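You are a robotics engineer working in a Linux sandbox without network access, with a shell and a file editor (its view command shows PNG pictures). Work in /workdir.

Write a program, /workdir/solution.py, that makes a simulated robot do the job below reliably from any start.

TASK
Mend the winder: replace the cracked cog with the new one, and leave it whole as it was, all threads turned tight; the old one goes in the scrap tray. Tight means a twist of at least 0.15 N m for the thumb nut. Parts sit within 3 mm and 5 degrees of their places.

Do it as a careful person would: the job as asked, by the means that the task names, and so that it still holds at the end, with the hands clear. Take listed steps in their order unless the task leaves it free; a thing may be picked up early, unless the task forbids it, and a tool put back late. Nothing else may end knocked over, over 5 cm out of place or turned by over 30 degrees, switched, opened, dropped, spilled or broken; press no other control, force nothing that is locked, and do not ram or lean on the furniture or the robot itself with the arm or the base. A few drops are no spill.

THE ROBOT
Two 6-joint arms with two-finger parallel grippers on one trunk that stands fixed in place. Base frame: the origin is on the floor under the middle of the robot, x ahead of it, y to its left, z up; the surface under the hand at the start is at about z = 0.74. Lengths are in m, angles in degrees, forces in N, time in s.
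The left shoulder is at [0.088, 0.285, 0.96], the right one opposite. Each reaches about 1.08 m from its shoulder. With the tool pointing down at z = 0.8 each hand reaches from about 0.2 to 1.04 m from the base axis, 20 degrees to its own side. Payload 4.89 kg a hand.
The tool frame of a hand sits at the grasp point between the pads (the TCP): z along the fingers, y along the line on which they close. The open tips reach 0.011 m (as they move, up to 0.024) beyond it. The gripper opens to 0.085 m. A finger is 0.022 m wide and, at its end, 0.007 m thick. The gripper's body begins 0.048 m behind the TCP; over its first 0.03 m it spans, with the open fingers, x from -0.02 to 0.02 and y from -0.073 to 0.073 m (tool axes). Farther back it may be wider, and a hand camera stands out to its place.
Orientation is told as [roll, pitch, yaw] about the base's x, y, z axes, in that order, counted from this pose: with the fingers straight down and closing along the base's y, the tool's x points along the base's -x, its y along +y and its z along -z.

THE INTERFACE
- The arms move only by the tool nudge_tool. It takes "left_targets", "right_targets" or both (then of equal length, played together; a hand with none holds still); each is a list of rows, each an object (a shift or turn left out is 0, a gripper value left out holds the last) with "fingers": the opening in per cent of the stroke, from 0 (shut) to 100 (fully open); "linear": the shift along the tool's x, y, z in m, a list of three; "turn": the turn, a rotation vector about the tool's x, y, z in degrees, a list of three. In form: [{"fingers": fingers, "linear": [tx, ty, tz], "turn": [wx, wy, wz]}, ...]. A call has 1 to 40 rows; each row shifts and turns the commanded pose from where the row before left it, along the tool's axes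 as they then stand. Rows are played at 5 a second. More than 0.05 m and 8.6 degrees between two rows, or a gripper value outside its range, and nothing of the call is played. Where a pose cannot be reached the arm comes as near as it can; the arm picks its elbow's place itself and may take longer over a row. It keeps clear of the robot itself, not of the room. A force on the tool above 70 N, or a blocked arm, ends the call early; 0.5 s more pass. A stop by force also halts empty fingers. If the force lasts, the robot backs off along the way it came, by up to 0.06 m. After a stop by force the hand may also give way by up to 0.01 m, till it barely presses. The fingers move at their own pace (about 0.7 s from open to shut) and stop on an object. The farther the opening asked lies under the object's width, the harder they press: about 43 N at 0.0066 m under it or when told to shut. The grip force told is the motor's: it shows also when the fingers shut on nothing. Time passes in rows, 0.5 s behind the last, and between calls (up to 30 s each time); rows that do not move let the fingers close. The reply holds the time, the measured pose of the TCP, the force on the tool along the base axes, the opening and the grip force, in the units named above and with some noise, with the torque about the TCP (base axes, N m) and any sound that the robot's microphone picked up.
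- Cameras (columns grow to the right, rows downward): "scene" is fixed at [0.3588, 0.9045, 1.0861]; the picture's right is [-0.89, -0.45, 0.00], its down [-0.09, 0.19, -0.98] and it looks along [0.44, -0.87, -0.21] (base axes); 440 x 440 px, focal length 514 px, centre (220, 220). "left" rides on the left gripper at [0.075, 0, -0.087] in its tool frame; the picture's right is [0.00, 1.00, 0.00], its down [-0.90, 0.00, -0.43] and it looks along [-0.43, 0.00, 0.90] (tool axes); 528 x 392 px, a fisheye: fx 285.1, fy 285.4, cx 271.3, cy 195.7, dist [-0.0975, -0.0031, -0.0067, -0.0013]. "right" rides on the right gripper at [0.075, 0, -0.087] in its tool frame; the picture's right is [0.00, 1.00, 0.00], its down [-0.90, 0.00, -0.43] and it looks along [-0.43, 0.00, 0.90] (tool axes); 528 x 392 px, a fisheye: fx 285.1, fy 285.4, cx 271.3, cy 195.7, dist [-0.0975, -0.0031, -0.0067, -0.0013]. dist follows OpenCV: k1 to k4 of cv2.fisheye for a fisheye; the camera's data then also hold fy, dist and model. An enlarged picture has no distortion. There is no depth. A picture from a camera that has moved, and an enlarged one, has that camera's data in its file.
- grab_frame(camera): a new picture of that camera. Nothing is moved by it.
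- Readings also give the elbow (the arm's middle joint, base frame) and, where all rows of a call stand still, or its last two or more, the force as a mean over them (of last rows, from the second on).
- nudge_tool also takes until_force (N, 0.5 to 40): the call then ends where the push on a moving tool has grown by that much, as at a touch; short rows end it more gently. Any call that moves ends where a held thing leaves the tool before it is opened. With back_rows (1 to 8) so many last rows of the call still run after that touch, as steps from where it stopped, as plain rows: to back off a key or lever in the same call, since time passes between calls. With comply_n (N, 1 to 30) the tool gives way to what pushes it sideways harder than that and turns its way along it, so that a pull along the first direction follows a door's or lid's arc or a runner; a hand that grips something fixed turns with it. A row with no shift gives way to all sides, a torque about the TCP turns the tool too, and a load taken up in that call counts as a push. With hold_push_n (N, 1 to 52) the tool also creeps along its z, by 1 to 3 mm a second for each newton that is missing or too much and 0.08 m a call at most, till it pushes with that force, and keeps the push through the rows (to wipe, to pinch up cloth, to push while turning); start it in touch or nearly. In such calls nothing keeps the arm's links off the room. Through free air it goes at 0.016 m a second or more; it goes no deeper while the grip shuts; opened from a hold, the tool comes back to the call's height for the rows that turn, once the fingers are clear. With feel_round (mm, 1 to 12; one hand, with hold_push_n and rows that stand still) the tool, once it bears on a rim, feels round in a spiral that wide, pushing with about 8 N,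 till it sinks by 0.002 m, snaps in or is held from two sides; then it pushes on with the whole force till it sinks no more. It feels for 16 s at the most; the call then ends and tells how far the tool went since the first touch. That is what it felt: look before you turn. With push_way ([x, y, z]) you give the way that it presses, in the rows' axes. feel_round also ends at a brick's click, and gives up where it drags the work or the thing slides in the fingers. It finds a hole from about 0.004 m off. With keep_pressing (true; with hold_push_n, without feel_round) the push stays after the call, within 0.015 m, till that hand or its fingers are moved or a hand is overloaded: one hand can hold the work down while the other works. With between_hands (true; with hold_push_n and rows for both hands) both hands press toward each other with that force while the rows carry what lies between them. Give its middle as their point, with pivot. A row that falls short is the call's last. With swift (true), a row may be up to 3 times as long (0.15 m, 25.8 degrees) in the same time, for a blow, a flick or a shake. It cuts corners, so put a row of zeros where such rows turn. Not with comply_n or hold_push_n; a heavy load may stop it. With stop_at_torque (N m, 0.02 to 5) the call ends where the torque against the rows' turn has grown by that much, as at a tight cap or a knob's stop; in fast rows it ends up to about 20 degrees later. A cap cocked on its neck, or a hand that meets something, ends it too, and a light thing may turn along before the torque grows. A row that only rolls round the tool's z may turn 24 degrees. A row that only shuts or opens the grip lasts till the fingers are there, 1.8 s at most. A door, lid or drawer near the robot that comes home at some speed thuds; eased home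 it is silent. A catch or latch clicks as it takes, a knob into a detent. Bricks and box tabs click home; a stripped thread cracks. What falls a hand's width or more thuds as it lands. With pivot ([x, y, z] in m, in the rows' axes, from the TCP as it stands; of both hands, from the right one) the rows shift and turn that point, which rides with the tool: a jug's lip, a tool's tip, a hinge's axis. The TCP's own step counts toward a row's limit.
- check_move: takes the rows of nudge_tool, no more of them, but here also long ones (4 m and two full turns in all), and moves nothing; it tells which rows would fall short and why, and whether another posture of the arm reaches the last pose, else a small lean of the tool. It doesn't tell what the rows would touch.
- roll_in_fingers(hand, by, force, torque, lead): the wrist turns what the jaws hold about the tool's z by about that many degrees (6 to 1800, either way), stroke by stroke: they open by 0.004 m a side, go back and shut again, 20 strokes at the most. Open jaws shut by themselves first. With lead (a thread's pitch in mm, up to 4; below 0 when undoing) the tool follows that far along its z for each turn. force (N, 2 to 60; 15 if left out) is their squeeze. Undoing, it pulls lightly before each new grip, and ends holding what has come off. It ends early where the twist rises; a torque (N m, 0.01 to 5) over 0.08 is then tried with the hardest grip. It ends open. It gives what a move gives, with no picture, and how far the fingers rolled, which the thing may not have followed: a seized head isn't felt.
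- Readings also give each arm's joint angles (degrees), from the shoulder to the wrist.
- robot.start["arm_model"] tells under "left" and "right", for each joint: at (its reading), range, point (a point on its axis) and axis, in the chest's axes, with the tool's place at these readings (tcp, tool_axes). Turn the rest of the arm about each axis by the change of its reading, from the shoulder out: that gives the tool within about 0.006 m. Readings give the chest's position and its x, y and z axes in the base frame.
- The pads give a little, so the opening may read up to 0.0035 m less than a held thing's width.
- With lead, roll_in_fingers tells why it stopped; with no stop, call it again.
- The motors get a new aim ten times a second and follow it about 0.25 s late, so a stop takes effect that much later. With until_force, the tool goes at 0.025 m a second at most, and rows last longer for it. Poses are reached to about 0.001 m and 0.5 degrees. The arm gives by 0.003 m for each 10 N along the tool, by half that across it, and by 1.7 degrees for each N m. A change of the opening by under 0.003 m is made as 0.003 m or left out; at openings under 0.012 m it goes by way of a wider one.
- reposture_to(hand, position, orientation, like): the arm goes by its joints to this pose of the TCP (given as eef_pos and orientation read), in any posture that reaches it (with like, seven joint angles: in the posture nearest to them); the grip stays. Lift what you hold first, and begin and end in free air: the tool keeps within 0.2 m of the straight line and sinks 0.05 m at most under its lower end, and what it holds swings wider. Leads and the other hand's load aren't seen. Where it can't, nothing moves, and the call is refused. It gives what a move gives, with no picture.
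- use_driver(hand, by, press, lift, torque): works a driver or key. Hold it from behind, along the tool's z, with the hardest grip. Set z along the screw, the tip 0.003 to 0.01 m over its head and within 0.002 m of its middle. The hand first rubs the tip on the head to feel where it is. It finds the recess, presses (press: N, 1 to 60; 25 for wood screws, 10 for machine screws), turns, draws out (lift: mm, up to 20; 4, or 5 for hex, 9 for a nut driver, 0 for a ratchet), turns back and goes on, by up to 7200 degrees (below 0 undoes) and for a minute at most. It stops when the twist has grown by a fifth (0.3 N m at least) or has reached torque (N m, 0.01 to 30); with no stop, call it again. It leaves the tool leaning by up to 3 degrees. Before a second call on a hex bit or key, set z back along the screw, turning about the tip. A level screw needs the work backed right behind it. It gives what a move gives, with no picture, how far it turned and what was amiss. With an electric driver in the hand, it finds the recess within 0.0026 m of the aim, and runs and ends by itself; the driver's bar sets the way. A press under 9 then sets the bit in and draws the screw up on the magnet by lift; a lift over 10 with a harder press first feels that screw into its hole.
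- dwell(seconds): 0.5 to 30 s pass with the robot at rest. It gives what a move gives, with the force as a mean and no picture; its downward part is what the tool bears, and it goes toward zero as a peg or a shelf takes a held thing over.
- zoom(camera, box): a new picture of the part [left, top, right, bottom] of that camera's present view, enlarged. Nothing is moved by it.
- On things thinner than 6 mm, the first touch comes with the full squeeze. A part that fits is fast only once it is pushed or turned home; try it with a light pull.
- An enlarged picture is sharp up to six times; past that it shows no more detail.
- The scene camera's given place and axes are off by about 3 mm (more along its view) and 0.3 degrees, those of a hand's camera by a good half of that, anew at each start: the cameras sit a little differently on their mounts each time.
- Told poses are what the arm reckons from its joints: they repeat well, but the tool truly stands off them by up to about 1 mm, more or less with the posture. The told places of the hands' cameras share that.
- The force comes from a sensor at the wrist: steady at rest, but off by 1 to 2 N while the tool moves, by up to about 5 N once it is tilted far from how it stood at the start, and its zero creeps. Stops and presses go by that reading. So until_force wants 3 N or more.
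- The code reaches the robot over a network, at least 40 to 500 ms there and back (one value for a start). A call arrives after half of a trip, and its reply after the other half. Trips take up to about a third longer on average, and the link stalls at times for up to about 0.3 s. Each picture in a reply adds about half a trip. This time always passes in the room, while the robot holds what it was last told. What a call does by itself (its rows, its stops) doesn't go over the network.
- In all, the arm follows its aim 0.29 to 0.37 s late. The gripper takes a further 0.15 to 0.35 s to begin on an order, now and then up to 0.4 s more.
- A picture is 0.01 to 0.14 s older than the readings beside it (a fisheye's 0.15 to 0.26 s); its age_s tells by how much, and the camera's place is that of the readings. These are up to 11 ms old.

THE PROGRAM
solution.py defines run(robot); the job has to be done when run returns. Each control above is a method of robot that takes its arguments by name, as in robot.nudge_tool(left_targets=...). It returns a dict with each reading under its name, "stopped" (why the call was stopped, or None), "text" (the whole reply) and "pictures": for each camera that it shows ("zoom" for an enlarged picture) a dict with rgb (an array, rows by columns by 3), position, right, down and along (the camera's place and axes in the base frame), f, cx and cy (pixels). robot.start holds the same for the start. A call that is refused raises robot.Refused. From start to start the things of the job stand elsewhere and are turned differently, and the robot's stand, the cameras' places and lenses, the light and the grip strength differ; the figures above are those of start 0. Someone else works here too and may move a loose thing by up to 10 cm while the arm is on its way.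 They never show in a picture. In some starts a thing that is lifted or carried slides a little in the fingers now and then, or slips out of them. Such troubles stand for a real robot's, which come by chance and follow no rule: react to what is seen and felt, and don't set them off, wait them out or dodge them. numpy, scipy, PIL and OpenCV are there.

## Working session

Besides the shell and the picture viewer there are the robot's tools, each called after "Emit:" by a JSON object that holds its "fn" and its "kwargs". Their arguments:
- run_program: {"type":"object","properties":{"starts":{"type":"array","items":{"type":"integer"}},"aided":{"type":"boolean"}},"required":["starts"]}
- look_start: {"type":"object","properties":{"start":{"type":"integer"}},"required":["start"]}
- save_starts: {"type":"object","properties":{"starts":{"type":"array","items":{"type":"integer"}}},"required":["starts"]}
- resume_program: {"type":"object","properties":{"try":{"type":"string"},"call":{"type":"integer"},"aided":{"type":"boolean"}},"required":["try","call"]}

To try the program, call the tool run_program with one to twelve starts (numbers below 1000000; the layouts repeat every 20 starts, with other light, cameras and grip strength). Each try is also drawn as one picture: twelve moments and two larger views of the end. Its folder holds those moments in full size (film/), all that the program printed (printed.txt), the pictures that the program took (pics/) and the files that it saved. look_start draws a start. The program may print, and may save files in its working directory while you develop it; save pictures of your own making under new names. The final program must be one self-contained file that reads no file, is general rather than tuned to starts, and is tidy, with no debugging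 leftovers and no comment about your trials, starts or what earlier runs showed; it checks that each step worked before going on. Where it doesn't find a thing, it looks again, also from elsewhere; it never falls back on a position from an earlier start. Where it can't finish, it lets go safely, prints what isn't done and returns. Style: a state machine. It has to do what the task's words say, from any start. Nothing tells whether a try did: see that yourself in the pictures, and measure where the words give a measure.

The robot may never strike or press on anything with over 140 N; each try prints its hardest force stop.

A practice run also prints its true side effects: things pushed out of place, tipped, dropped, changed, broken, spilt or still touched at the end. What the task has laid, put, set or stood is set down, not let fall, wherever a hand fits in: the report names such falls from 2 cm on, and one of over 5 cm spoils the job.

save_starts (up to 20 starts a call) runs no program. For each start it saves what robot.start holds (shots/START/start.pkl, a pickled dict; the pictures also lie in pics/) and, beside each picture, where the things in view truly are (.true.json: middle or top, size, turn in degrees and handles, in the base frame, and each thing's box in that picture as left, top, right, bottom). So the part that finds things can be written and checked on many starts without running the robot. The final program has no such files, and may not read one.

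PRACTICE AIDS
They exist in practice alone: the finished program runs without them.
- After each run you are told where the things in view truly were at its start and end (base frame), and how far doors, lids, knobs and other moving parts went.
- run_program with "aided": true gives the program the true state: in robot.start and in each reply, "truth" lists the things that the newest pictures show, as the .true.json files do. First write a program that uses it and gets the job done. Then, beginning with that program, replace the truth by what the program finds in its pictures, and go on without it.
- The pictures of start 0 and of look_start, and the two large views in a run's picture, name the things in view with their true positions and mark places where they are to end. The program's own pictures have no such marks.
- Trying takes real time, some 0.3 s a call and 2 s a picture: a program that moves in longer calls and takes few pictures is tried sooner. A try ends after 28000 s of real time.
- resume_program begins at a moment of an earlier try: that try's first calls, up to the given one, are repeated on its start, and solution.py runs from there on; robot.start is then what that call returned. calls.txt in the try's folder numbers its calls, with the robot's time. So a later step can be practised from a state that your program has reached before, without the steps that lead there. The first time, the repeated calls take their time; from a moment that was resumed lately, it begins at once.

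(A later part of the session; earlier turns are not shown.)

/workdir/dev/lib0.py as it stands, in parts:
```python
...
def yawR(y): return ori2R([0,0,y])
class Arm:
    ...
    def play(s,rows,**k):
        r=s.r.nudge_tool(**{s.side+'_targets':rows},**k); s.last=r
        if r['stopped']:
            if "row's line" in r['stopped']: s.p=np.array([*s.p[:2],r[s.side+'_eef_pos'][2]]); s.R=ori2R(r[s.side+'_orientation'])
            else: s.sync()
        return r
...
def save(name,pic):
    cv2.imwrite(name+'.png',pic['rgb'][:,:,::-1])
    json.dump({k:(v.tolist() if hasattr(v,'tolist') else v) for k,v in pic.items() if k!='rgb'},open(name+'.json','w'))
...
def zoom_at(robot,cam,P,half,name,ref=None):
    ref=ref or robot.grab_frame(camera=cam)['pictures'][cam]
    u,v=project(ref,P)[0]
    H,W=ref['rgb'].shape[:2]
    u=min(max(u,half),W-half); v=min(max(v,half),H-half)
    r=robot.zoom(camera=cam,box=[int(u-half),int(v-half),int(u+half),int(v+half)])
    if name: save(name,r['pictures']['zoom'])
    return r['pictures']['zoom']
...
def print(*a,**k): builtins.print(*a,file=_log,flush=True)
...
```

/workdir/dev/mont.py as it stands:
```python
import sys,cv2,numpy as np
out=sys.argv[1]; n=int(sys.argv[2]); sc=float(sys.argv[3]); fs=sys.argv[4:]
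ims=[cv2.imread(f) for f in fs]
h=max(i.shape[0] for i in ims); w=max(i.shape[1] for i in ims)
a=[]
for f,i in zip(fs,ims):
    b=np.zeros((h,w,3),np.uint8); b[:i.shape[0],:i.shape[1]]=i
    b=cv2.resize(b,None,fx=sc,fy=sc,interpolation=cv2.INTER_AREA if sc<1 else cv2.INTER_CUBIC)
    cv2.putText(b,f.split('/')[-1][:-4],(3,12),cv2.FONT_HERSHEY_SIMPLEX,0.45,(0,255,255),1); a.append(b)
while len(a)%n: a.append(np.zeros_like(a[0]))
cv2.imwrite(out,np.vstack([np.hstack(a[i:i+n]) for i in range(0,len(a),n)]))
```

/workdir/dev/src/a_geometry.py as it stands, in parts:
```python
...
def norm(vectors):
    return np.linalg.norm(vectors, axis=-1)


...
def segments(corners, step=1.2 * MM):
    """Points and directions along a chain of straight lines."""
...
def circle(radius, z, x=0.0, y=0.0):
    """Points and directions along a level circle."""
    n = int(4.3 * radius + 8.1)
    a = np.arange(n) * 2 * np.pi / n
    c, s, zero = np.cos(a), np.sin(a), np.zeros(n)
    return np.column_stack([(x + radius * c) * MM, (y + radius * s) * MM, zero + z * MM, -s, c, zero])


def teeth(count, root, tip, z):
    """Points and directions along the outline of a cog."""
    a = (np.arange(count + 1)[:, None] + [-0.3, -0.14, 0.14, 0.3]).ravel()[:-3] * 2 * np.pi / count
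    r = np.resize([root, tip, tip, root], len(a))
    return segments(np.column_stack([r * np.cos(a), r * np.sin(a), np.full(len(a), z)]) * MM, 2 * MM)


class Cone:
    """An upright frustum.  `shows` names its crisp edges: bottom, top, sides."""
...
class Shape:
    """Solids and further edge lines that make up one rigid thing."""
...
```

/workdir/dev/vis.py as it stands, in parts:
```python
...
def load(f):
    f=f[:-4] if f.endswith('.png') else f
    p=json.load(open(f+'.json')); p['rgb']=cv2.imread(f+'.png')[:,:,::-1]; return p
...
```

View /workdir/out/m.png

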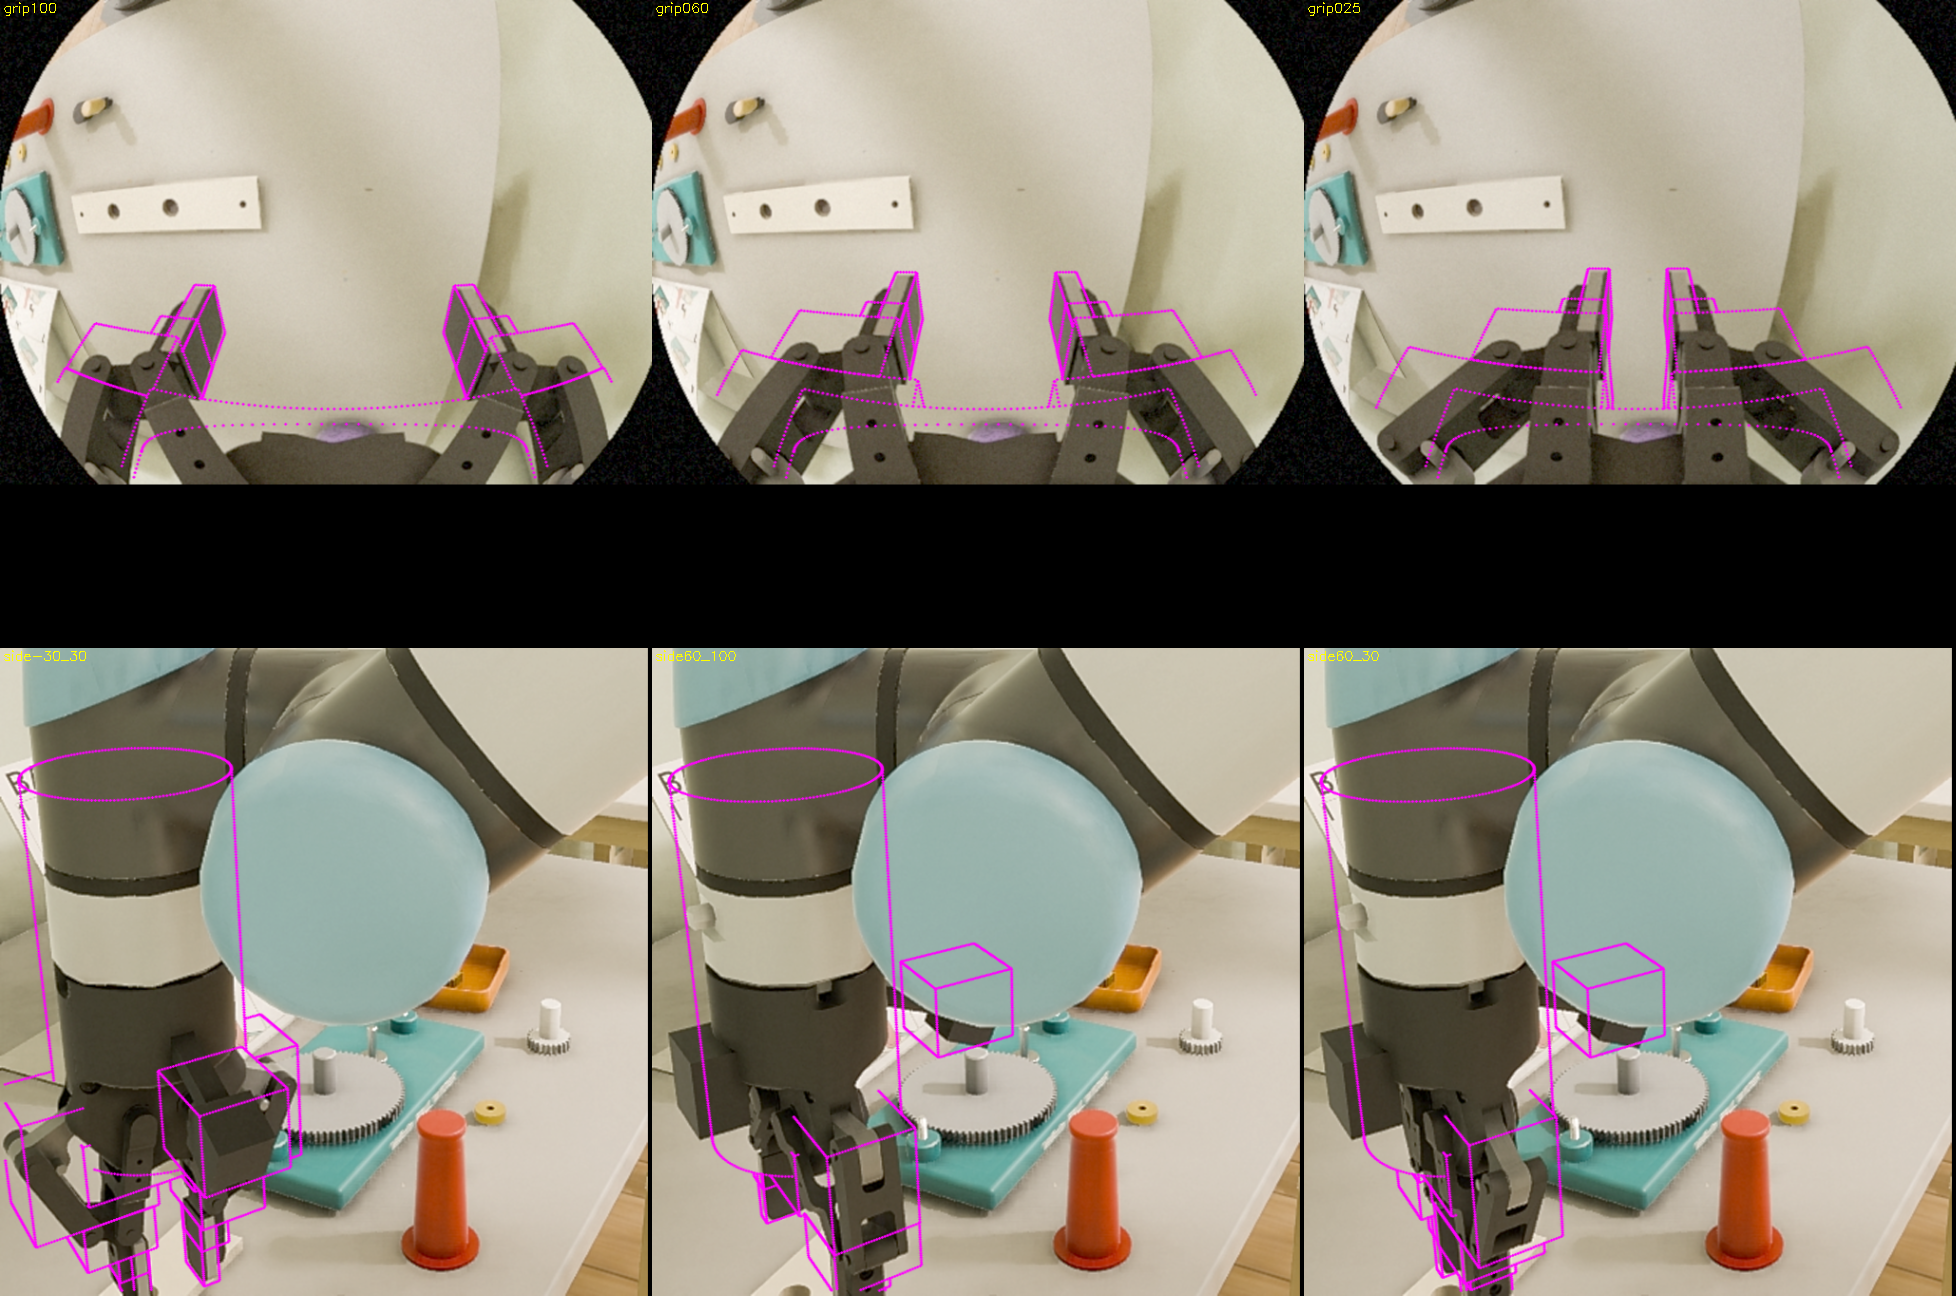

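```bash
cd /workdir; cat > dev/src/b_parts.py <<'EOF'
# ---------------------------------------------------------------- the things of the job

STUD_Y, COG_Y, GEAR_Y = 106.5, -48.4, 30.0


def chamfered(radius, z0, z1, chamfer, y=0.0, colour=None):
    return [Cone(radius, radius, z0, z1 - chamfer, y=y, colour=colour),
            Cone(radius, radius - chamfer, z1 - chamfer, z1, y=y, shows="t", colour=colour)]


def cog_shape(colour):
    return Shape([Cone(16.2, 16.2, 0, 9.9, shows=""), *chamfered(9, 10, 42, 1.2)],
                 [teeth(24, 16.5, 19.5, 10)], colour, 4 * MM)


def wire_guide():
    """The yarn guide at the base's far corner, as a chain of small blocks."""
    path = segments(np.array([[55, -122, 22], [55, -122, 60], [66, -152, 136]]) * MM, 12 * MM)[:, :3] / MM
    return [Cone(5, 5, z - 6, z + 6, x, y, shows="") for x, y, z in path] + [Cone(10, 10, 126, 143, 66, -152, shows="")]


BASE = Shape(
    [Box((-65.3, 65.3), (-135.3, 123.6), (0, 19.5), shows="t", colour="teal"),
     Box((-63, 63), (-133, 121.3), (19.5, 22), shows="", colour="teal"),
     Cone(12, 12, 22, 23.6, y=COG_Y, shows="t"), *chamfered(4, 23.6, 51, 1, COG_Y),
     *chamfered(12, 22, 36, 1.2, -STUD_Y, "teal"), *chamfered(12, 22, 36, 1.2, STUD_Y, "teal"),
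     Cone(3.1, 3.1, 36, 51.8, y=-STUD_Y), Cone(3.1, 3.1, 36, 51.8, y=STUD_Y), *wire_guide()], step=7 * MM)
GEAR = Shape([Cone(60, 60, 0, 10, shows=""), *chamfered(9, 10, 42, 1.2)], step=7 * MM)
COVER = Shape([Box((-24.15, 24.15), (-121.6, 121.6), (0, 8.9))],
              [circle(r, 8.9, y=y) for r, y in ((3.3, -STUD_Y), (9.6, COG_Y), (9.6, GEAR_Y), (3.3, STUD_Y))],
              "cream", 6 * MM)
NUT = Shape([Cone(6, 6, 0, 2.1, shows=""), Cone(12.25, 12.25, 2.1, 9.6)], [circle(2.9, 9.6)], "yellow", 3 * MM)
CORE = Shape([Cone(25.7, 25.7, 0, 3.1), Cone(18.8, 12.7, 3.1, 91, shows="s"), Cone(15.7, 15.7, 91, 93.6),
              Cone(15.7, 13, 93.6, 95, shows="")], colour="red")
CRANK = Shape([Cone(12.7, 12.7, 0, 17.6, shows="bs"), Cone(12.7, 12, 17.6, 18.5, shows="t"),
               Box((-6.2, 6.2), (11, 45.3), (12.1, 17.9), shows="bt"), Cone(4, 4, 0, 12.1, y=40, shows="bs"),
               Cone(4.9, 7.9, 17.9, 27, y=40, shows="bs", colour="tan"),
               Cone(7.9, 7.9, 27, 46.3, y=40, shows="ts", colour="tan"),
               Cone(7.9, 6, 46.3, 48, y=40, shows="", colour="tan")], colour="black", step=4 * MM)
TRAY = Shape([Box((-52, 52), (-52, 52), (0, 4), shows=""),
              *(Box(*((s * 51, s * 54.2), (-50, 50))[::order], (4, 24), shows="t")
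                for s in (-1, 1) for order in (-1, 1))], colour="orange", step=7 * MM)


def finger_tip(opening):
    """How far the finger tips reach beyond the TCP."""
    return np.interp(opening, [0.0, 0.025, 0.05, 0.07, 0.085], [0.024, 0.024, 0.0215, 0.017, 0.011])


def gripper_shape(opening):
    """The gripper with its camera and wrist, in the tool frame."""
    gap, tip = opening / 2 / MM, finger_tip(opening) / MM
    solids = [Box((-21, 21), (-40, 40), (-78, -48)), Cone(42, 42, -200, -70), Cone(60, 60, -300, -200),
              Box((-64, -38), (-18, 18), (-128, -78)), Box((58, 98), (-18, 18), (-125, -88))]
    for s in (-1, 1):
        solids += [Box((-11, 11), (s * gap, s * (gap + 8)), (tip - 38, tip)),
                   Box((-8, 8), (s * gap, s * (gap + 14)), (tip - 38, tip - 6)),
                   Box((-19, 19), (s * (gap - 1), s * (gap + 30)), (tip - 60, tip - 40)),
                   Box((-19, 19), (s * (gap / 2 + 2), s * (gap / 3 + 59)), (-95, tip - 60))]
    return Shape(solids, step=8 * MM)


EOF
ls shots/0/pics; python3 - <<'EOF'
import json,glob,numpy as np
for s in range(20):
    d={}
    for f in glob.glob(f'/workdir/shots/{s}/pics/*.true.json'):
        j=json.load(open(f)); j=j if isinstance(j,list) else j.get('things',j)
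        for t in j: d[t['name']]=t
    if s==0: print(d['gear cover'])
    c=np.array(d['gear cover']['centre'][:2])
    print(s,c,*[(n,(np.array(d[n]['centre'][:2])-c).round(3).tolist(),d[n]['yaw']) for n in('cog','scrap tray','leaflet','yarn cake') if n in d])
EOF
python3 dev/mont.py out/m.png 3 1 runs/016_start1/leaf_34w.png $(ls runs/002_start0/leaf*.png | head -2)
```

```text
000_left.json
000_left.png
000_left.true.json
000_right.json
000_right.png
000_right.true.json
000_scene.json
000_scene.png
000_scene.true.json
{'name': 'gear cover', 'centre': [0.7, 0.26, 0.78], 'size': [0.243, 0.048, 0.009], 'yaw': -90.0, 'tilt': 0, 'foot_top_z': [0.776, 0.785], 'box': [125, 261, 280, 295]}
0 [0.7  0.26] ('cog', [-0.131, -0.158], -102.0) ('scrap tray', [0.038, -0.309], -56.0)
1 [0.65 0.16] ('cog', [-0.109, -0.172], -110.0) ('scrap tray', [0.025, -0.242], 101.0) ('leaflet', [0.214, -0.137], -90.0)
2 [0.65 0.11] ('cog', [-0.168, 0.026], -85.0) ('scrap tray', [0.024, -0.334], -120.0)
3 [0.75 0.26] ('cog', [0.001, -0.249], 106.0) ('scrap tray', [0.11, -0.339], -73.0)
4 [0.75 0.11] ('cog', [-0.069, -0.209], -5.0) ('scrap tray', [-0.098, -0.335], -109.0)
5 [0.7  0.26] ('cog', [0.029, -0.279], -164.0) ('scrap tray', [-0.102, -0.246], -165.0)
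6 [0.65 0.11] ('cog', [-0.154, -0.056], -61.0) ('scrap tray', [-0.024, -0.308], 147.0) ('leaflet', [0.278, 0.003], -89.0)
7 [0.7  0.06] ('cog', [-0.1, -0.233], -151.0) ('scrap tray', [0.069, -0.357], -90.0) ('leaflet', [0.273, 0.001], -100.0)
8 [0.7  0.16] ('cog', [-0.116, -0.057], 145.0) ('scrap tray', [-0.09, -0.257], -64.0)
9 [0.8  0.11] ('cog', [0.013, -0.214], 122.0) ('scrap tray', [-0.048, -0.355], -92.0)
10 [0.65 0.21] ('cog', [-0.089, -0.244], -178.0) ('scrap tray', [0.081, -0.284], 122.0)
11 [0.75 0.11] ('cog', [-0.12, -0.221], 146.0) ('scrap tray', [0.05, -0.273], 179.0)
12 [0.75 0.11] ('cog', [-0.109, -0.287], -18.0) ('scrap tray', [-0.003, -0.29], 1.0)
13 [0.65 0.11] ('cog', [0.028, -0.266], 171.0) ('scrap tray', [-0.096, -0.319], -41.0) ('leaflet', [0.24, -0.001], -76.0)
14 [0.75  0.261] ('cog', [-0.061, -0.358], 41.0) ('scrap tray', [0.16, -0.374], -78.0)
15 [0.65 0.06] ('cog', [-0.022, -0.208], -66.0) ('scrap tray', [0.089, -0.383], -96.0)
16 [0.65 0.11] ('cog', [-0.153, -0.172], -28.0) ('scrap tray', [-0.036, -0.255], -15.0)
17 [0.7   0.261] ('cog', [0.059, -0.269], 104.0) ('scrap tray', [-0.052, -0.252], 77.0)
18 [0.7  0.11] ('cog', [0.02, -0.223], -129.0) ('scrap tray', [-0.059, -0.34], -78.0)
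19 [0.65 0.26] ('cog', [-0.123, -0.141], -41.0) ('scrap tray', [-0.011, -0.363], 164.0)
```

View /workdir/out/m.png

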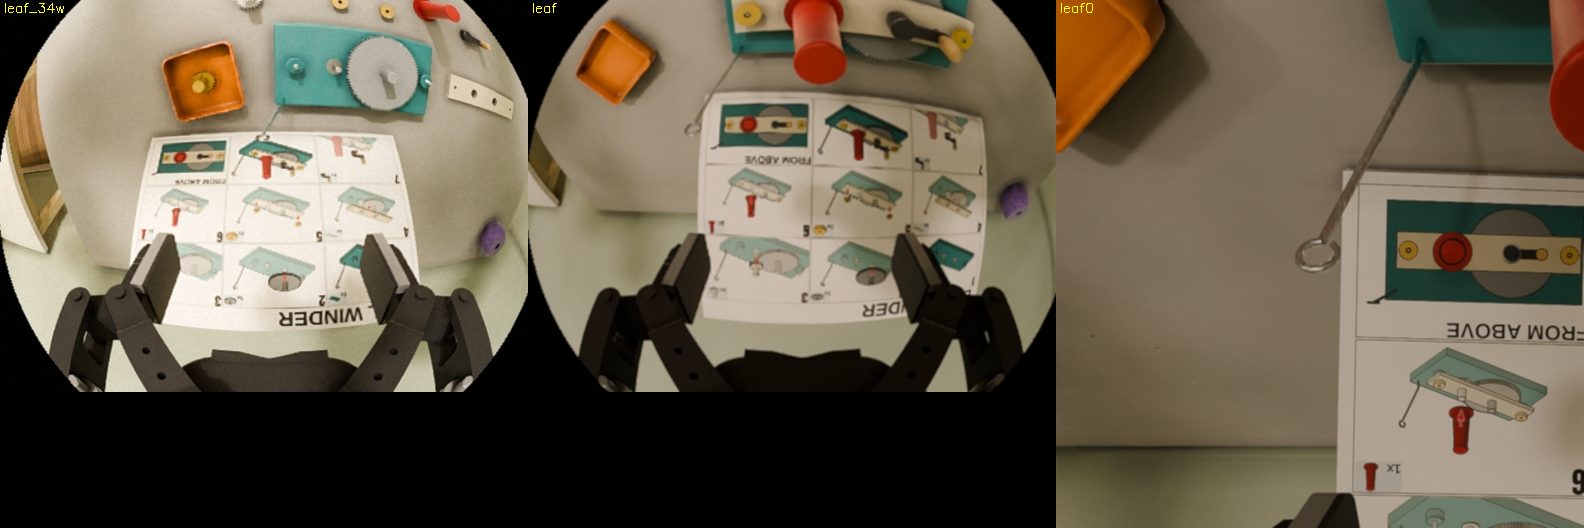

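```bash
cd /workdir; cat > dev/e14.py <<'EOF'
def run(robot):
    L=Arm(robot,'left'); Rr=Arm(robot,'right')
    Rr.go([0.42,-0.52,1.08],yawR(0),step=0.05)
    tr={}
    def snap(n,P=None,size=None):
        g=robot.grab_frame(camera='left'); ref=g['pictures']['left']
        for t in g['truth']: tr[t['name']]=t
        meta=dict(pos=L.last['left_eef_pos'],ori=L.last['left_orientation'],w=L.last['left_grip_width'],truth=g['truth'])
        save(n+'w',{**ref,**meta})
        if size:
            z=zoom_at(robot,'left',P,max(33,size/np.linalg.norm(P-ref['position'])*285),None,ref); save(n+'z',{**z,**meta})
    def go(p,yaw):
        rows=L.rows(p,yawR(yaw),0.05,8.4)+[{}]; L.play(rows)
    L.go([*L.p[:2],1.05])
    for i,p in enumerate([(0.62,0.2),(0.62,-0.05),(0.76,-0.05),(0.76,0.25)]):
        go([*p,1.05],0); snap(f'o{i}')
    c=np.array([*tr['gear cover']['centre'][:2],0.785])
    go([c[0],c[1],1.05],0)
    for i,(d,yaw,t) in enumerate([((0,-0.04),-90,0.03),((0.02,0),0,0),((0,0.11),90,0.06)]):
        go([c[0]+d[0],c[1]+d[1],0.93],yaw); snap(f'c{i}',c+[0,t,0],0.07 if yaw else 0.125)
    g=np.array(tr['cog']['centre']); go([c[0],c[1],0.95],0); go([g[0],g[1],0.95],0); go([g[0]-0.01,g[1],0.92],0); snap('g',g,0.04)
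    json.dump(tr,open('truth.json','w'))
EOF
cat dev/lib0.py dev/e14.py > solution.py
```

```text
(no output)
```

Emit:
{"fn": "run_program", "kwargs": {"starts": [0,1,2,3,4,5,6,7,8,9], "aided": true}}

```text
start 0: the program ran to its end; ended at 36 s after 25 calls; force stops 0; side effects: none; picture: runs/017_start0/film.png
truly, at the start (base frame, m): large gear middle [0.7, 0.29, 0.785], turned -90.0 degrees; cog middle [0.569, 0.102, 0.761], turned -102.0 degrees; gear cover middle [0.7, 0.26, 0.78], turned -90.0 degrees; yarn core middle [0.7, 0.212, 0.841], turned -90.0 degrees; thumb nut middle [0.7, 0.367, 0.79], turned -90.0 degrees; thumb nut middle [0.7, 0.154, 0.79], turned -90.0 degrees; crank middle [0.7, 0.307, 0.819], turned -90.0 degrees; cracked cog middle [0.7, 0.212, 0.785], turned -90.0 degrees; scrap top [0.738, -0.049, 0.744], turned -56.0 degrees; winder base middle [0.703, 0.243, 0.811], turned -90.0 degrees; scrap tray middle [0.738, -0.049, 0.752], turned -56.0 degrees
truly, at the end (base frame, m): large gear middle [0.7, 0.29, 0.785], turned -90.0 degrees; cog middle [0.569, 0.102, 0.761], turned -102.0 degrees; gear cover middle [0.7, 0.26, 0.78], turned -90.0 degrees; yarn core middle [0.7, 0.212, 0.841], turned -90.0 degrees; thumb nut middle [0.7, 0.367, 0.79], turned -90.0 degrees; thumb nut middle [0.7, 0.154, 0.79], turned -90.0 degrees; crank middle [0.7, 0.307, 0.819], turned -90.0 degrees; cracked cog middle [0.7, 0.212, 0.785], turned -90.0 degrees; scrap top [0.738, -0.049, 0.744], turned -56.0 degrees; winder base middle [0.703, 0.243, 0.811], turned -90.0 degrees; scrap tray middle [0.738, -0.049, 0.752], turned -56.0 degrees; leaflet middle [0.939, 0.281, 0.873], turned -92.0 degrees

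start 1: the program ran to its end; ended at 36 s after 25 calls; force stops 0; side effects: none; picture: runs/017_start1/film.png
truly, at the start (base frame, m): large gear middle [0.65, 0.19, 0.785], turned -90.0 degrees; cog middle [0.541, -0.012, 0.761], turned -110.0 degrees; gear cover middle [0.65, 0.16, 0.78], turned -90.0 degrees; yarn core middle [0.65, 0.112, 0.841], turned -90.0 degrees; thumb nut middle [0.65, 0.267, 0.79], turned -90.0 degrees; thumb nut middle [0.65, 0.054, 0.79], turned -90.0 degrees; crank middle [0.65, 0.207, 0.819], turned -90.0 degrees; scrap top [0.675, -0.082, 0.744], turned 101.0 degrees; scrap tray middle [0.675, -0.082, 0.752], turned 101.0 degrees; leaflet middle [0.864, 0.023, 0.873], turned -90.0 degrees
truly, at the end (base frame, m): large gear middle [0.65, 0.19, 0.785], turned -90.0 degrees; cog middle [0.541, -0.012, 0.761], turned -110.0 degrees; gear cover middle [0.65, 0.16, 0.78], turned -90.0 degrees; yarn core middle [0.65, 0.112, 0.841], turned -90.0 degrees; thumb nut middle [0.65, 0.267, 0.79], turned -90.0 degrees; thumb nut middle [0.65, 0.054, 0.79], turned -90.0 degrees; crank middle [0.65, 0.207, 0.819], turned -90.0 degrees; scrap top [0.675, -0.082, 0.744], turned 101.0 degrees; scrap tray middle [0.675, -0.082, 0.752], turned 101.0 degrees; winder base middle [0.653, 0.143, 0.811], turned -90.0 degrees; leaflet middle [0.864, 0.023, 0.873], turned -90.0 degrees

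start 2: the program ran to its end; ended at 29 s after 25 calls; force stops 0; side effects: none; picture: runs/017_start2/film.png
truly, at the start (base frame, m): large gear middle [0.65, 0.14, 0.785], turned -90.0 degrees; cog middle [0.482, 0.136, 0.761], turned -85.0 degrees; gear cover middle [0.65, 0.11, 0.78], turned -90.0 degrees; yarn core middle [0.65, 0.062, 0.841], turned -90.0 degrees; thumb nut middle [0.65, 0.217, 0.79], turned -90.0 degrees; thumb nut middle [0.65, 0.004, 0.79], turned -90.0 degrees; crank middle [0.65, 0.157, 0.819], turned -90.0 degrees; scrap top [0.674, -0.224, 0.744], turned -120.0 degrees; scrap tray middle [0.674, -0.224, 0.752], turned -120.0 degrees; winder base middle [0.653, 0.093, 0.811], turned -90.0 degrees
truly, at the end (base frame, m): large gear middle [0.65, 0.14, 0.785], turned -90.0 degrees; cog middle [0.482, 0.136, 0.761], turned -85.0 degrees; gear cover middle [0.65, 0.11, 0.78], turned -90.0 degrees; yarn core middle [0.65, 0.062, 0.841], turned -90.0 degrees; thumb nut middle [0.65, 0.217, 0.79], turned -90.0 degrees; thumb nut middle [0.65, 0.004, 0.79], turned -90.0 degrees; crank middle [0.65, 0.157, 0.819], turned -90.0 degrees; scrap top [0.674, -0.224, 0.744], turned -120.0 degrees; winder base middle [0.653, 0.093, 0.811], turned -90.0 degrees; scrap tray middle [0.674, -0.224, 0.752], turned -120.0 degrees

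start 3: the program ran to its end; ended at 29 s after 25 calls; force stops 0; side effects: none; picture: runs/017_start3/film.png
truly, at the start (base frame, m): large gear middle [0.75, 0.29, 0.785], turned -90.0 degrees; cog middle [0.751, 0.011, 0.761], turned 106.0 degrees; gear cover middle [0.75, 0.26, 0.78], turned -90.0 degrees; yarn core middle [0.75, 0.212, 0.841], turned -90.0 degrees; thumb nut middle [0.75, 0.367, 0.79], turned -90.0 degrees; thumb nut middle [0.75, 0.154, 0.79], turned -90.0 degrees; crank middle [0.75, 0.307, 0.819], turned -90.0 degrees; scrap top [0.86, -0.079, 0.744], turned -73.0 degrees; scrap tray middle [0.86, -0.079, 0.752], turned -73.0 degrees
truly, at the end (base frame, m): large gear middle [0.75, 0.29, 0.785], turned -90.0 degrees; cog middle [0.751, 0.011, 0.761], turned 106.0 degrees; gear cover middle [0.75, 0.26, 0.78], turned -90.0 degrees; yarn core middle [0.75, 0.212, 0.841], turned -90.0 degrees; thumb nut middle [0.75, 0.367, 0.79], turned -90.0 degrees; thumb nut middle [0.75, 0.154, 0.79], turned -90.0 degrees; crank middle [0.75, 0.307, 0.819], turned -90.0 degrees; scrap top [0.86, -0.079, 0.744], turned -73.0 degrees; scrap tray middle [0.86, -0.079, 0.752], turned -73.0 degrees; winder base middle [0.753, 0.243, 0.811], turned -90.0 degrees

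start 4: the program ran to its end; ended at 33 s after 25 calls; force stops 0; side effects: none; picture: runs/017_start4/film.png
truly, at the start (base frame, m): large gear middle [0.75, 0.14, 0.785], turned -90.0 degrees; cog middle [0.681, -0.099, 0.761], turned -5.0 degrees; gear cover middle [0.75, 0.11, 0.78], turned -90.0 degrees; yarn core middle [0.75, 0.062, 0.841], turned -90.0 degrees; thumb nut middle [0.75, 0.217, 0.79], turned -90.0 degrees; thumb nut middle [0.75, 0.004, 0.79], turned -90.0 degrees; crank middle [0.75, 0.157, 0.819], turned -90.0 degrees; cracked cog middle [0.75, 0.062, 0.785], turned -90.0 degrees; scrap top [0.652, -0.225, 0.744], turned -109.0 degrees; scrap tray middle [0.652, -0.225, 0.752], turned -109.0 degrees; winder base middle [0.753, 0.093, 0.811], turned -90.0 degrees
truly, at the end (base frame, m): large gear middle [0.75, 0.14, 0.785], turned -90.0 degrees; cog middle [0.681, -0.099, 0.761], turned -5.0 degrees; gear cover middle [0.75, 0.11, 0.78], turned -90.0 degrees; yarn core middle [0.75, 0.062, 0.841], turned -90.0 degrees; thumb nut middle [0.75, 0.217, 0.79], turned -90.0 degrees; thumb nut middle [0.75, 0.004, 0.79], turned -90.0 degrees; crank middle [0.75, 0.157, 0.819], turned -90.0 degrees; cracked cog middle [0.75, 0.062, 0.785], turned -90.0 degrees; scrap top [0.652, -0.225, 0.744], turned -109.0 degrees; scrap tray middle [0.652, -0.225, 0.752], turned -109.0 degrees; winder base middle [0.753, 0.093, 0.811], turned -90.0 degrees

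start 5: the program ran to its end; ended at 39 s after 25 calls; force stops 0; side effects: none; picture: runs/017_start5/film.png
truly, at the start (base frame, m): large gear middle [0.7, 0.29, 0.785], turned -90.0 degrees; cog middle [0.729, -0.019, 0.761], turned -164.0 degrees; gear cover middle [0.7, 0.26, 0.78], turned -90.0 degrees; yarn core middle [0.7, 0.212, 0.841], turned -90.0 degrees; thumb nut middle [0.7, 0.367, 0.79], turned -90.0 degrees; thumb nut middle [0.7, 0.154, 0.79], turned -90.0 degrees; crank middle [0.7, 0.307, 0.819], turned -90.0 degrees; cracked cog middle [0.7, 0.212, 0.785], turned -90.0 degrees; scrap top [0.598, 0.014, 0.744], turned -165.0 degrees; winder base middle [0.703, 0.243, 0.811], turned -90.0 degrees; scrap tray middle [0.598, 0.014, 0.752], turned -165.0 degrees
truly, at the end (base frame, m): large gear middle [0.7, 0.29, 0.785], turned -90.0 degrees; cog middle [0.729, -0.019, 0.761], turned -164.0 degrees; gear cover middle [0.7, 0.26, 0.78], turned -90.0 degrees; yarn core middle [0.7, 0.212, 0.841], turned -90.0 degrees; thumb nut middle [0.7, 0.367, 0.79], turned -90.0 degrees; thumb nut middle [0.7, 0.154, 0.79], turned -90.0 degrees; crank middle [0.7, 0.307, 0.819], turned -90.0 degrees; cracked cog middle [0.7, 0.212, 0.785], turned -90.0 degrees; scrap top [0.598, 0.014, 0.744], turned -165.0 degrees; scrap tray middle [0.598, 0.014, 0.752], turned -165.0 degrees; leaflet middle [0.895, 0.113, 0.873], turned -89.0 degrees; winder base middle [0.703, 0.243, 0.811], turned -90.0 degrees

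start 6: the program ran to its end; ended at 31 s after 25 calls; force stops 0; side effects: none; picture: runs/017_start6/film.png
truly, at the start (base frame, m): large gear middle [0.65, 0.14, 0.785], turned -90.0 degrees; cog middle [0.496, 0.054, 0.761], turned -61.0 degrees; gear cover middle [0.65, 0.11, 0.78], turned -90.0 degrees; yarn core middle [0.65, 0.062, 0.841], turned -90.0 degrees; thumb nut middle [0.65, 0.217, 0.79], turned -90.0 degrees; thumb nut middle [0.65, 0.004, 0.79], turned -90.0 degrees; crank middle [0.65, 0.157, 0.819], turned -90.0 degrees; cracked cog middle [0.65, 0.062, 0.785], turned -90.0 degrees; scrap top [0.626, -0.198, 0.744], turned 147.0 degrees; scrap tray middle [0.626, -0.198, 0.752], turned 147.0 degrees; winder base middle [0.653, 0.093, 0.811], turned -90.0 degrees; leaflet middle [0.928, 0.113, 0.873], turned -89.0 degrees
truly, at the end (base frame, m): large gear middle [0.65, 0.14, 0.785], turned -90.0 degrees; cog middle [0.496, 0.054, 0.761], turned -61.0 degrees; gear cover middle [0.65, 0.11, 0.78], turned -90.0 degrees; yarn core middle [0.65, 0.062, 0.841], turned -90.0 degrees; thumb nut middle [0.65, 0.217, 0.79], turned -90.0 degrees; thumb nut middle [0.65, 0.004, 0.79], turned -90.0 degrees; crank middle [0.65, 0.157, 0.819], turned -90.0 degrees; cracked cog middle [0.65, 0.062, 0.785], turned -90.0 degrees; scrap top [0.626, -0.198, 0.744], turned 147.0 degrees; winder base middle [0.653, 0.093, 0.811], turned -90.0 degrees; scrap tray middle [0.626, -0.198, 0.752], turned 147.0 degrees; leaflet middle [0.928, 0.113, 0.873], turned -89.0 degrees

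start 7: the program ran to its end; ended at 30 s after 25 calls; force stops 0; side effects: none; picture: runs/017_start7/film.png
truly, at the start (base frame, m): large gear middle [0.7, 0.09, 0.785], turned -90.0 degrees; cog middle [0.6, -0.173, 0.761], turned -151.0 degrees; gear cover middle [0.7, 0.06, 0.78], turned -90.0 degrees; yarn core middle [0.7, 0.012, 0.841], turned -90.0 degrees; thumb nut middle [0.7, 0.167, 0.79], turned -90.0 degrees; thumb nut middle [0.7, -0.046, 0.79], turned -90.0 degrees; crank middle [0.7, 0.107, 0.819], turned -90.0 degrees; scrap top [0.769, -0.297, 0.744], turned -90.0 degrees; winder base middle [0.703, 0.043, 0.811], turned -90.0 degrees; scrap tray middle [0.769, -0.297, 0.752], turned -90.0 degrees; leaflet middle [0.973, 0.061, 0.873], turned -100.0 degrees
truly, at the end (base frame, m): large gear middle [0.7, 0.09, 0.785], turned -90.0 degrees; cog middle [0.6, -0.173, 0.761], turned -151.0 degrees; gear cover middle [0.7, 0.06, 0.78], turned -90.0 degrees; yarn core middle [0.7, 0.012, 0.841], turned -90.0 degrees; thumb nut middle [0.7, 0.167, 0.79], turned -90.0 degrees; thumb nut middle [0.7, -0.046, 0.79], turned -90.0 degrees; crank middle [0.7, 0.107, 0.819], turned -90.0 degrees; scrap top [0.769, -0.297, 0.744], turned -90.0 degrees; scrap tray middle [0.769, -0.297, 0.752], turned -90.0 degrees; winder base middle [0.703, 0.043, 0.811], turned -90.0 degrees

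start 8: the program ran to its end; ended at 43 s after 25 calls; force stops 0; side effects: none; picture: runs/017_start8/film.png
truly, at the start (base frame, m): large gear middle [0.7, 0.19, 0.785], turned -90.0 degrees; cog middle [0.584, 0.103, 0.761], turned 145.0 degrees; gear cover middle [0.7, 0.16, 0.78], turned -90.0 degrees; yarn core middle [0.7, 0.112, 0.841], turned -90.0 degrees; thumb nut middle [0.7, 0.267, 0.79], turned -90.0 degrees; thumb nut middle [0.7, 0.054, 0.79], turned -90.0 degrees; crank middle [0.7, 0.207, 0.819], turned -90.0 degrees; cracked cog middle [0.7, 0.112, 0.785], turned -90.0 degrees; scrap top [0.61, -0.097, 0.744], turned -64.0 degrees; scrap tray middle [0.61, -0.097, 0.752], turned -64.0 degrees; winder base middle [0.703, 0.143, 0.811], turned -90.0 degrees
truly, at the end (base frame, m): large gear middle [0.7, 0.19, 0.785], turned -90.0 degrees; cog middle [0.584, 0.103, 0.761], turned 145.0 degrees; gear cover middle [0.7, 0.16, 0.78], turned -90.0 degrees; yarn core middle [0.7, 0.112, 0.841], turned -90.0 degrees; thumb nut middle [0.7, 0.267, 0.79], turned -90.0 degrees; thumb nut middle [0.7, 0.054, 0.79], turned -90.0 degrees; crank middle [0.7, 0.207, 0.819], turned -90.0 degrees; cracked cog middle [0.7, 0.112, 0.785], turned -90.0 degrees; scrap top [0.61, -0.097, 0.744], turned -64.0 degrees; winder base middle [0.703, 0.143, 0.811], turned -90.0 degrees; scrap tray middle [0.61, -0.097, 0.752], turned -64.0 degrees; leaflet middle [0.982, 0.219, 0.873], turned -73.0 degrees

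start 9: the program ran to its end; ended at 31 s after 25 calls; force stops 0; side effects: none; picture: runs/017_start9/film.png
truly, at the start (base frame, m): large gear middle [0.8, 0.14, 0.785], turned -90.0 degrees; cog middle [0.813, -0.104, 0.761], turned 122.0 degrees; gear cover middle [0.8, 0.11, 0.78], turned -90.0 degrees; yarn core middle [0.8, 0.062, 0.841], turned -90.0 degrees; thumb nut middle [0.8, 0.217, 0.79], turned -90.0 degrees; thumb nut middle [0.8, 0.004, 0.79], turned -90.0 degrees; crank middle [0.8, 0.157, 0.819], turned -90.0 degrees; scrap top [0.752, -0.245, 0.744], turned -92.0 degrees; scrap tray middle [0.752, -0.245, 0.752], turned -92.0 degrees; winder base middle [0.803, 0.093, 0.811], turned -90.0 degrees
truly, at the end (base frame, m): large gear middle [0.8, 0.14, 0.785], turned -90.0 degrees; cog middle [0.813, -0.104, 0.761], turned 122.0 degrees; gear cover middle [0.8, 0.11, 0.78], turned -90.0 degrees; yarn core middle [0.8, 0.062, 0.841], turned -90.0 degrees; thumb nut middle [0.8, 0.217, 0.79], turned -90.0 degrees; thumb nut middle [0.8, 0.004, 0.79], turned -90.0 degrees; crank middle [0.8, 0.157, 0.819], turned -90.0 degrees; scrap top [0.752, -0.245, 0.744], turned -92.0 degrees; winder base middle [0.803, 0.093, 0.811], turned -90.0 degrees; scrap tray middle [0.752, -0.245, 0.752], turned -92.0 degrees; leaflet middle [1.125, 0.077, 0.873], turned -102.0 degrees
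```

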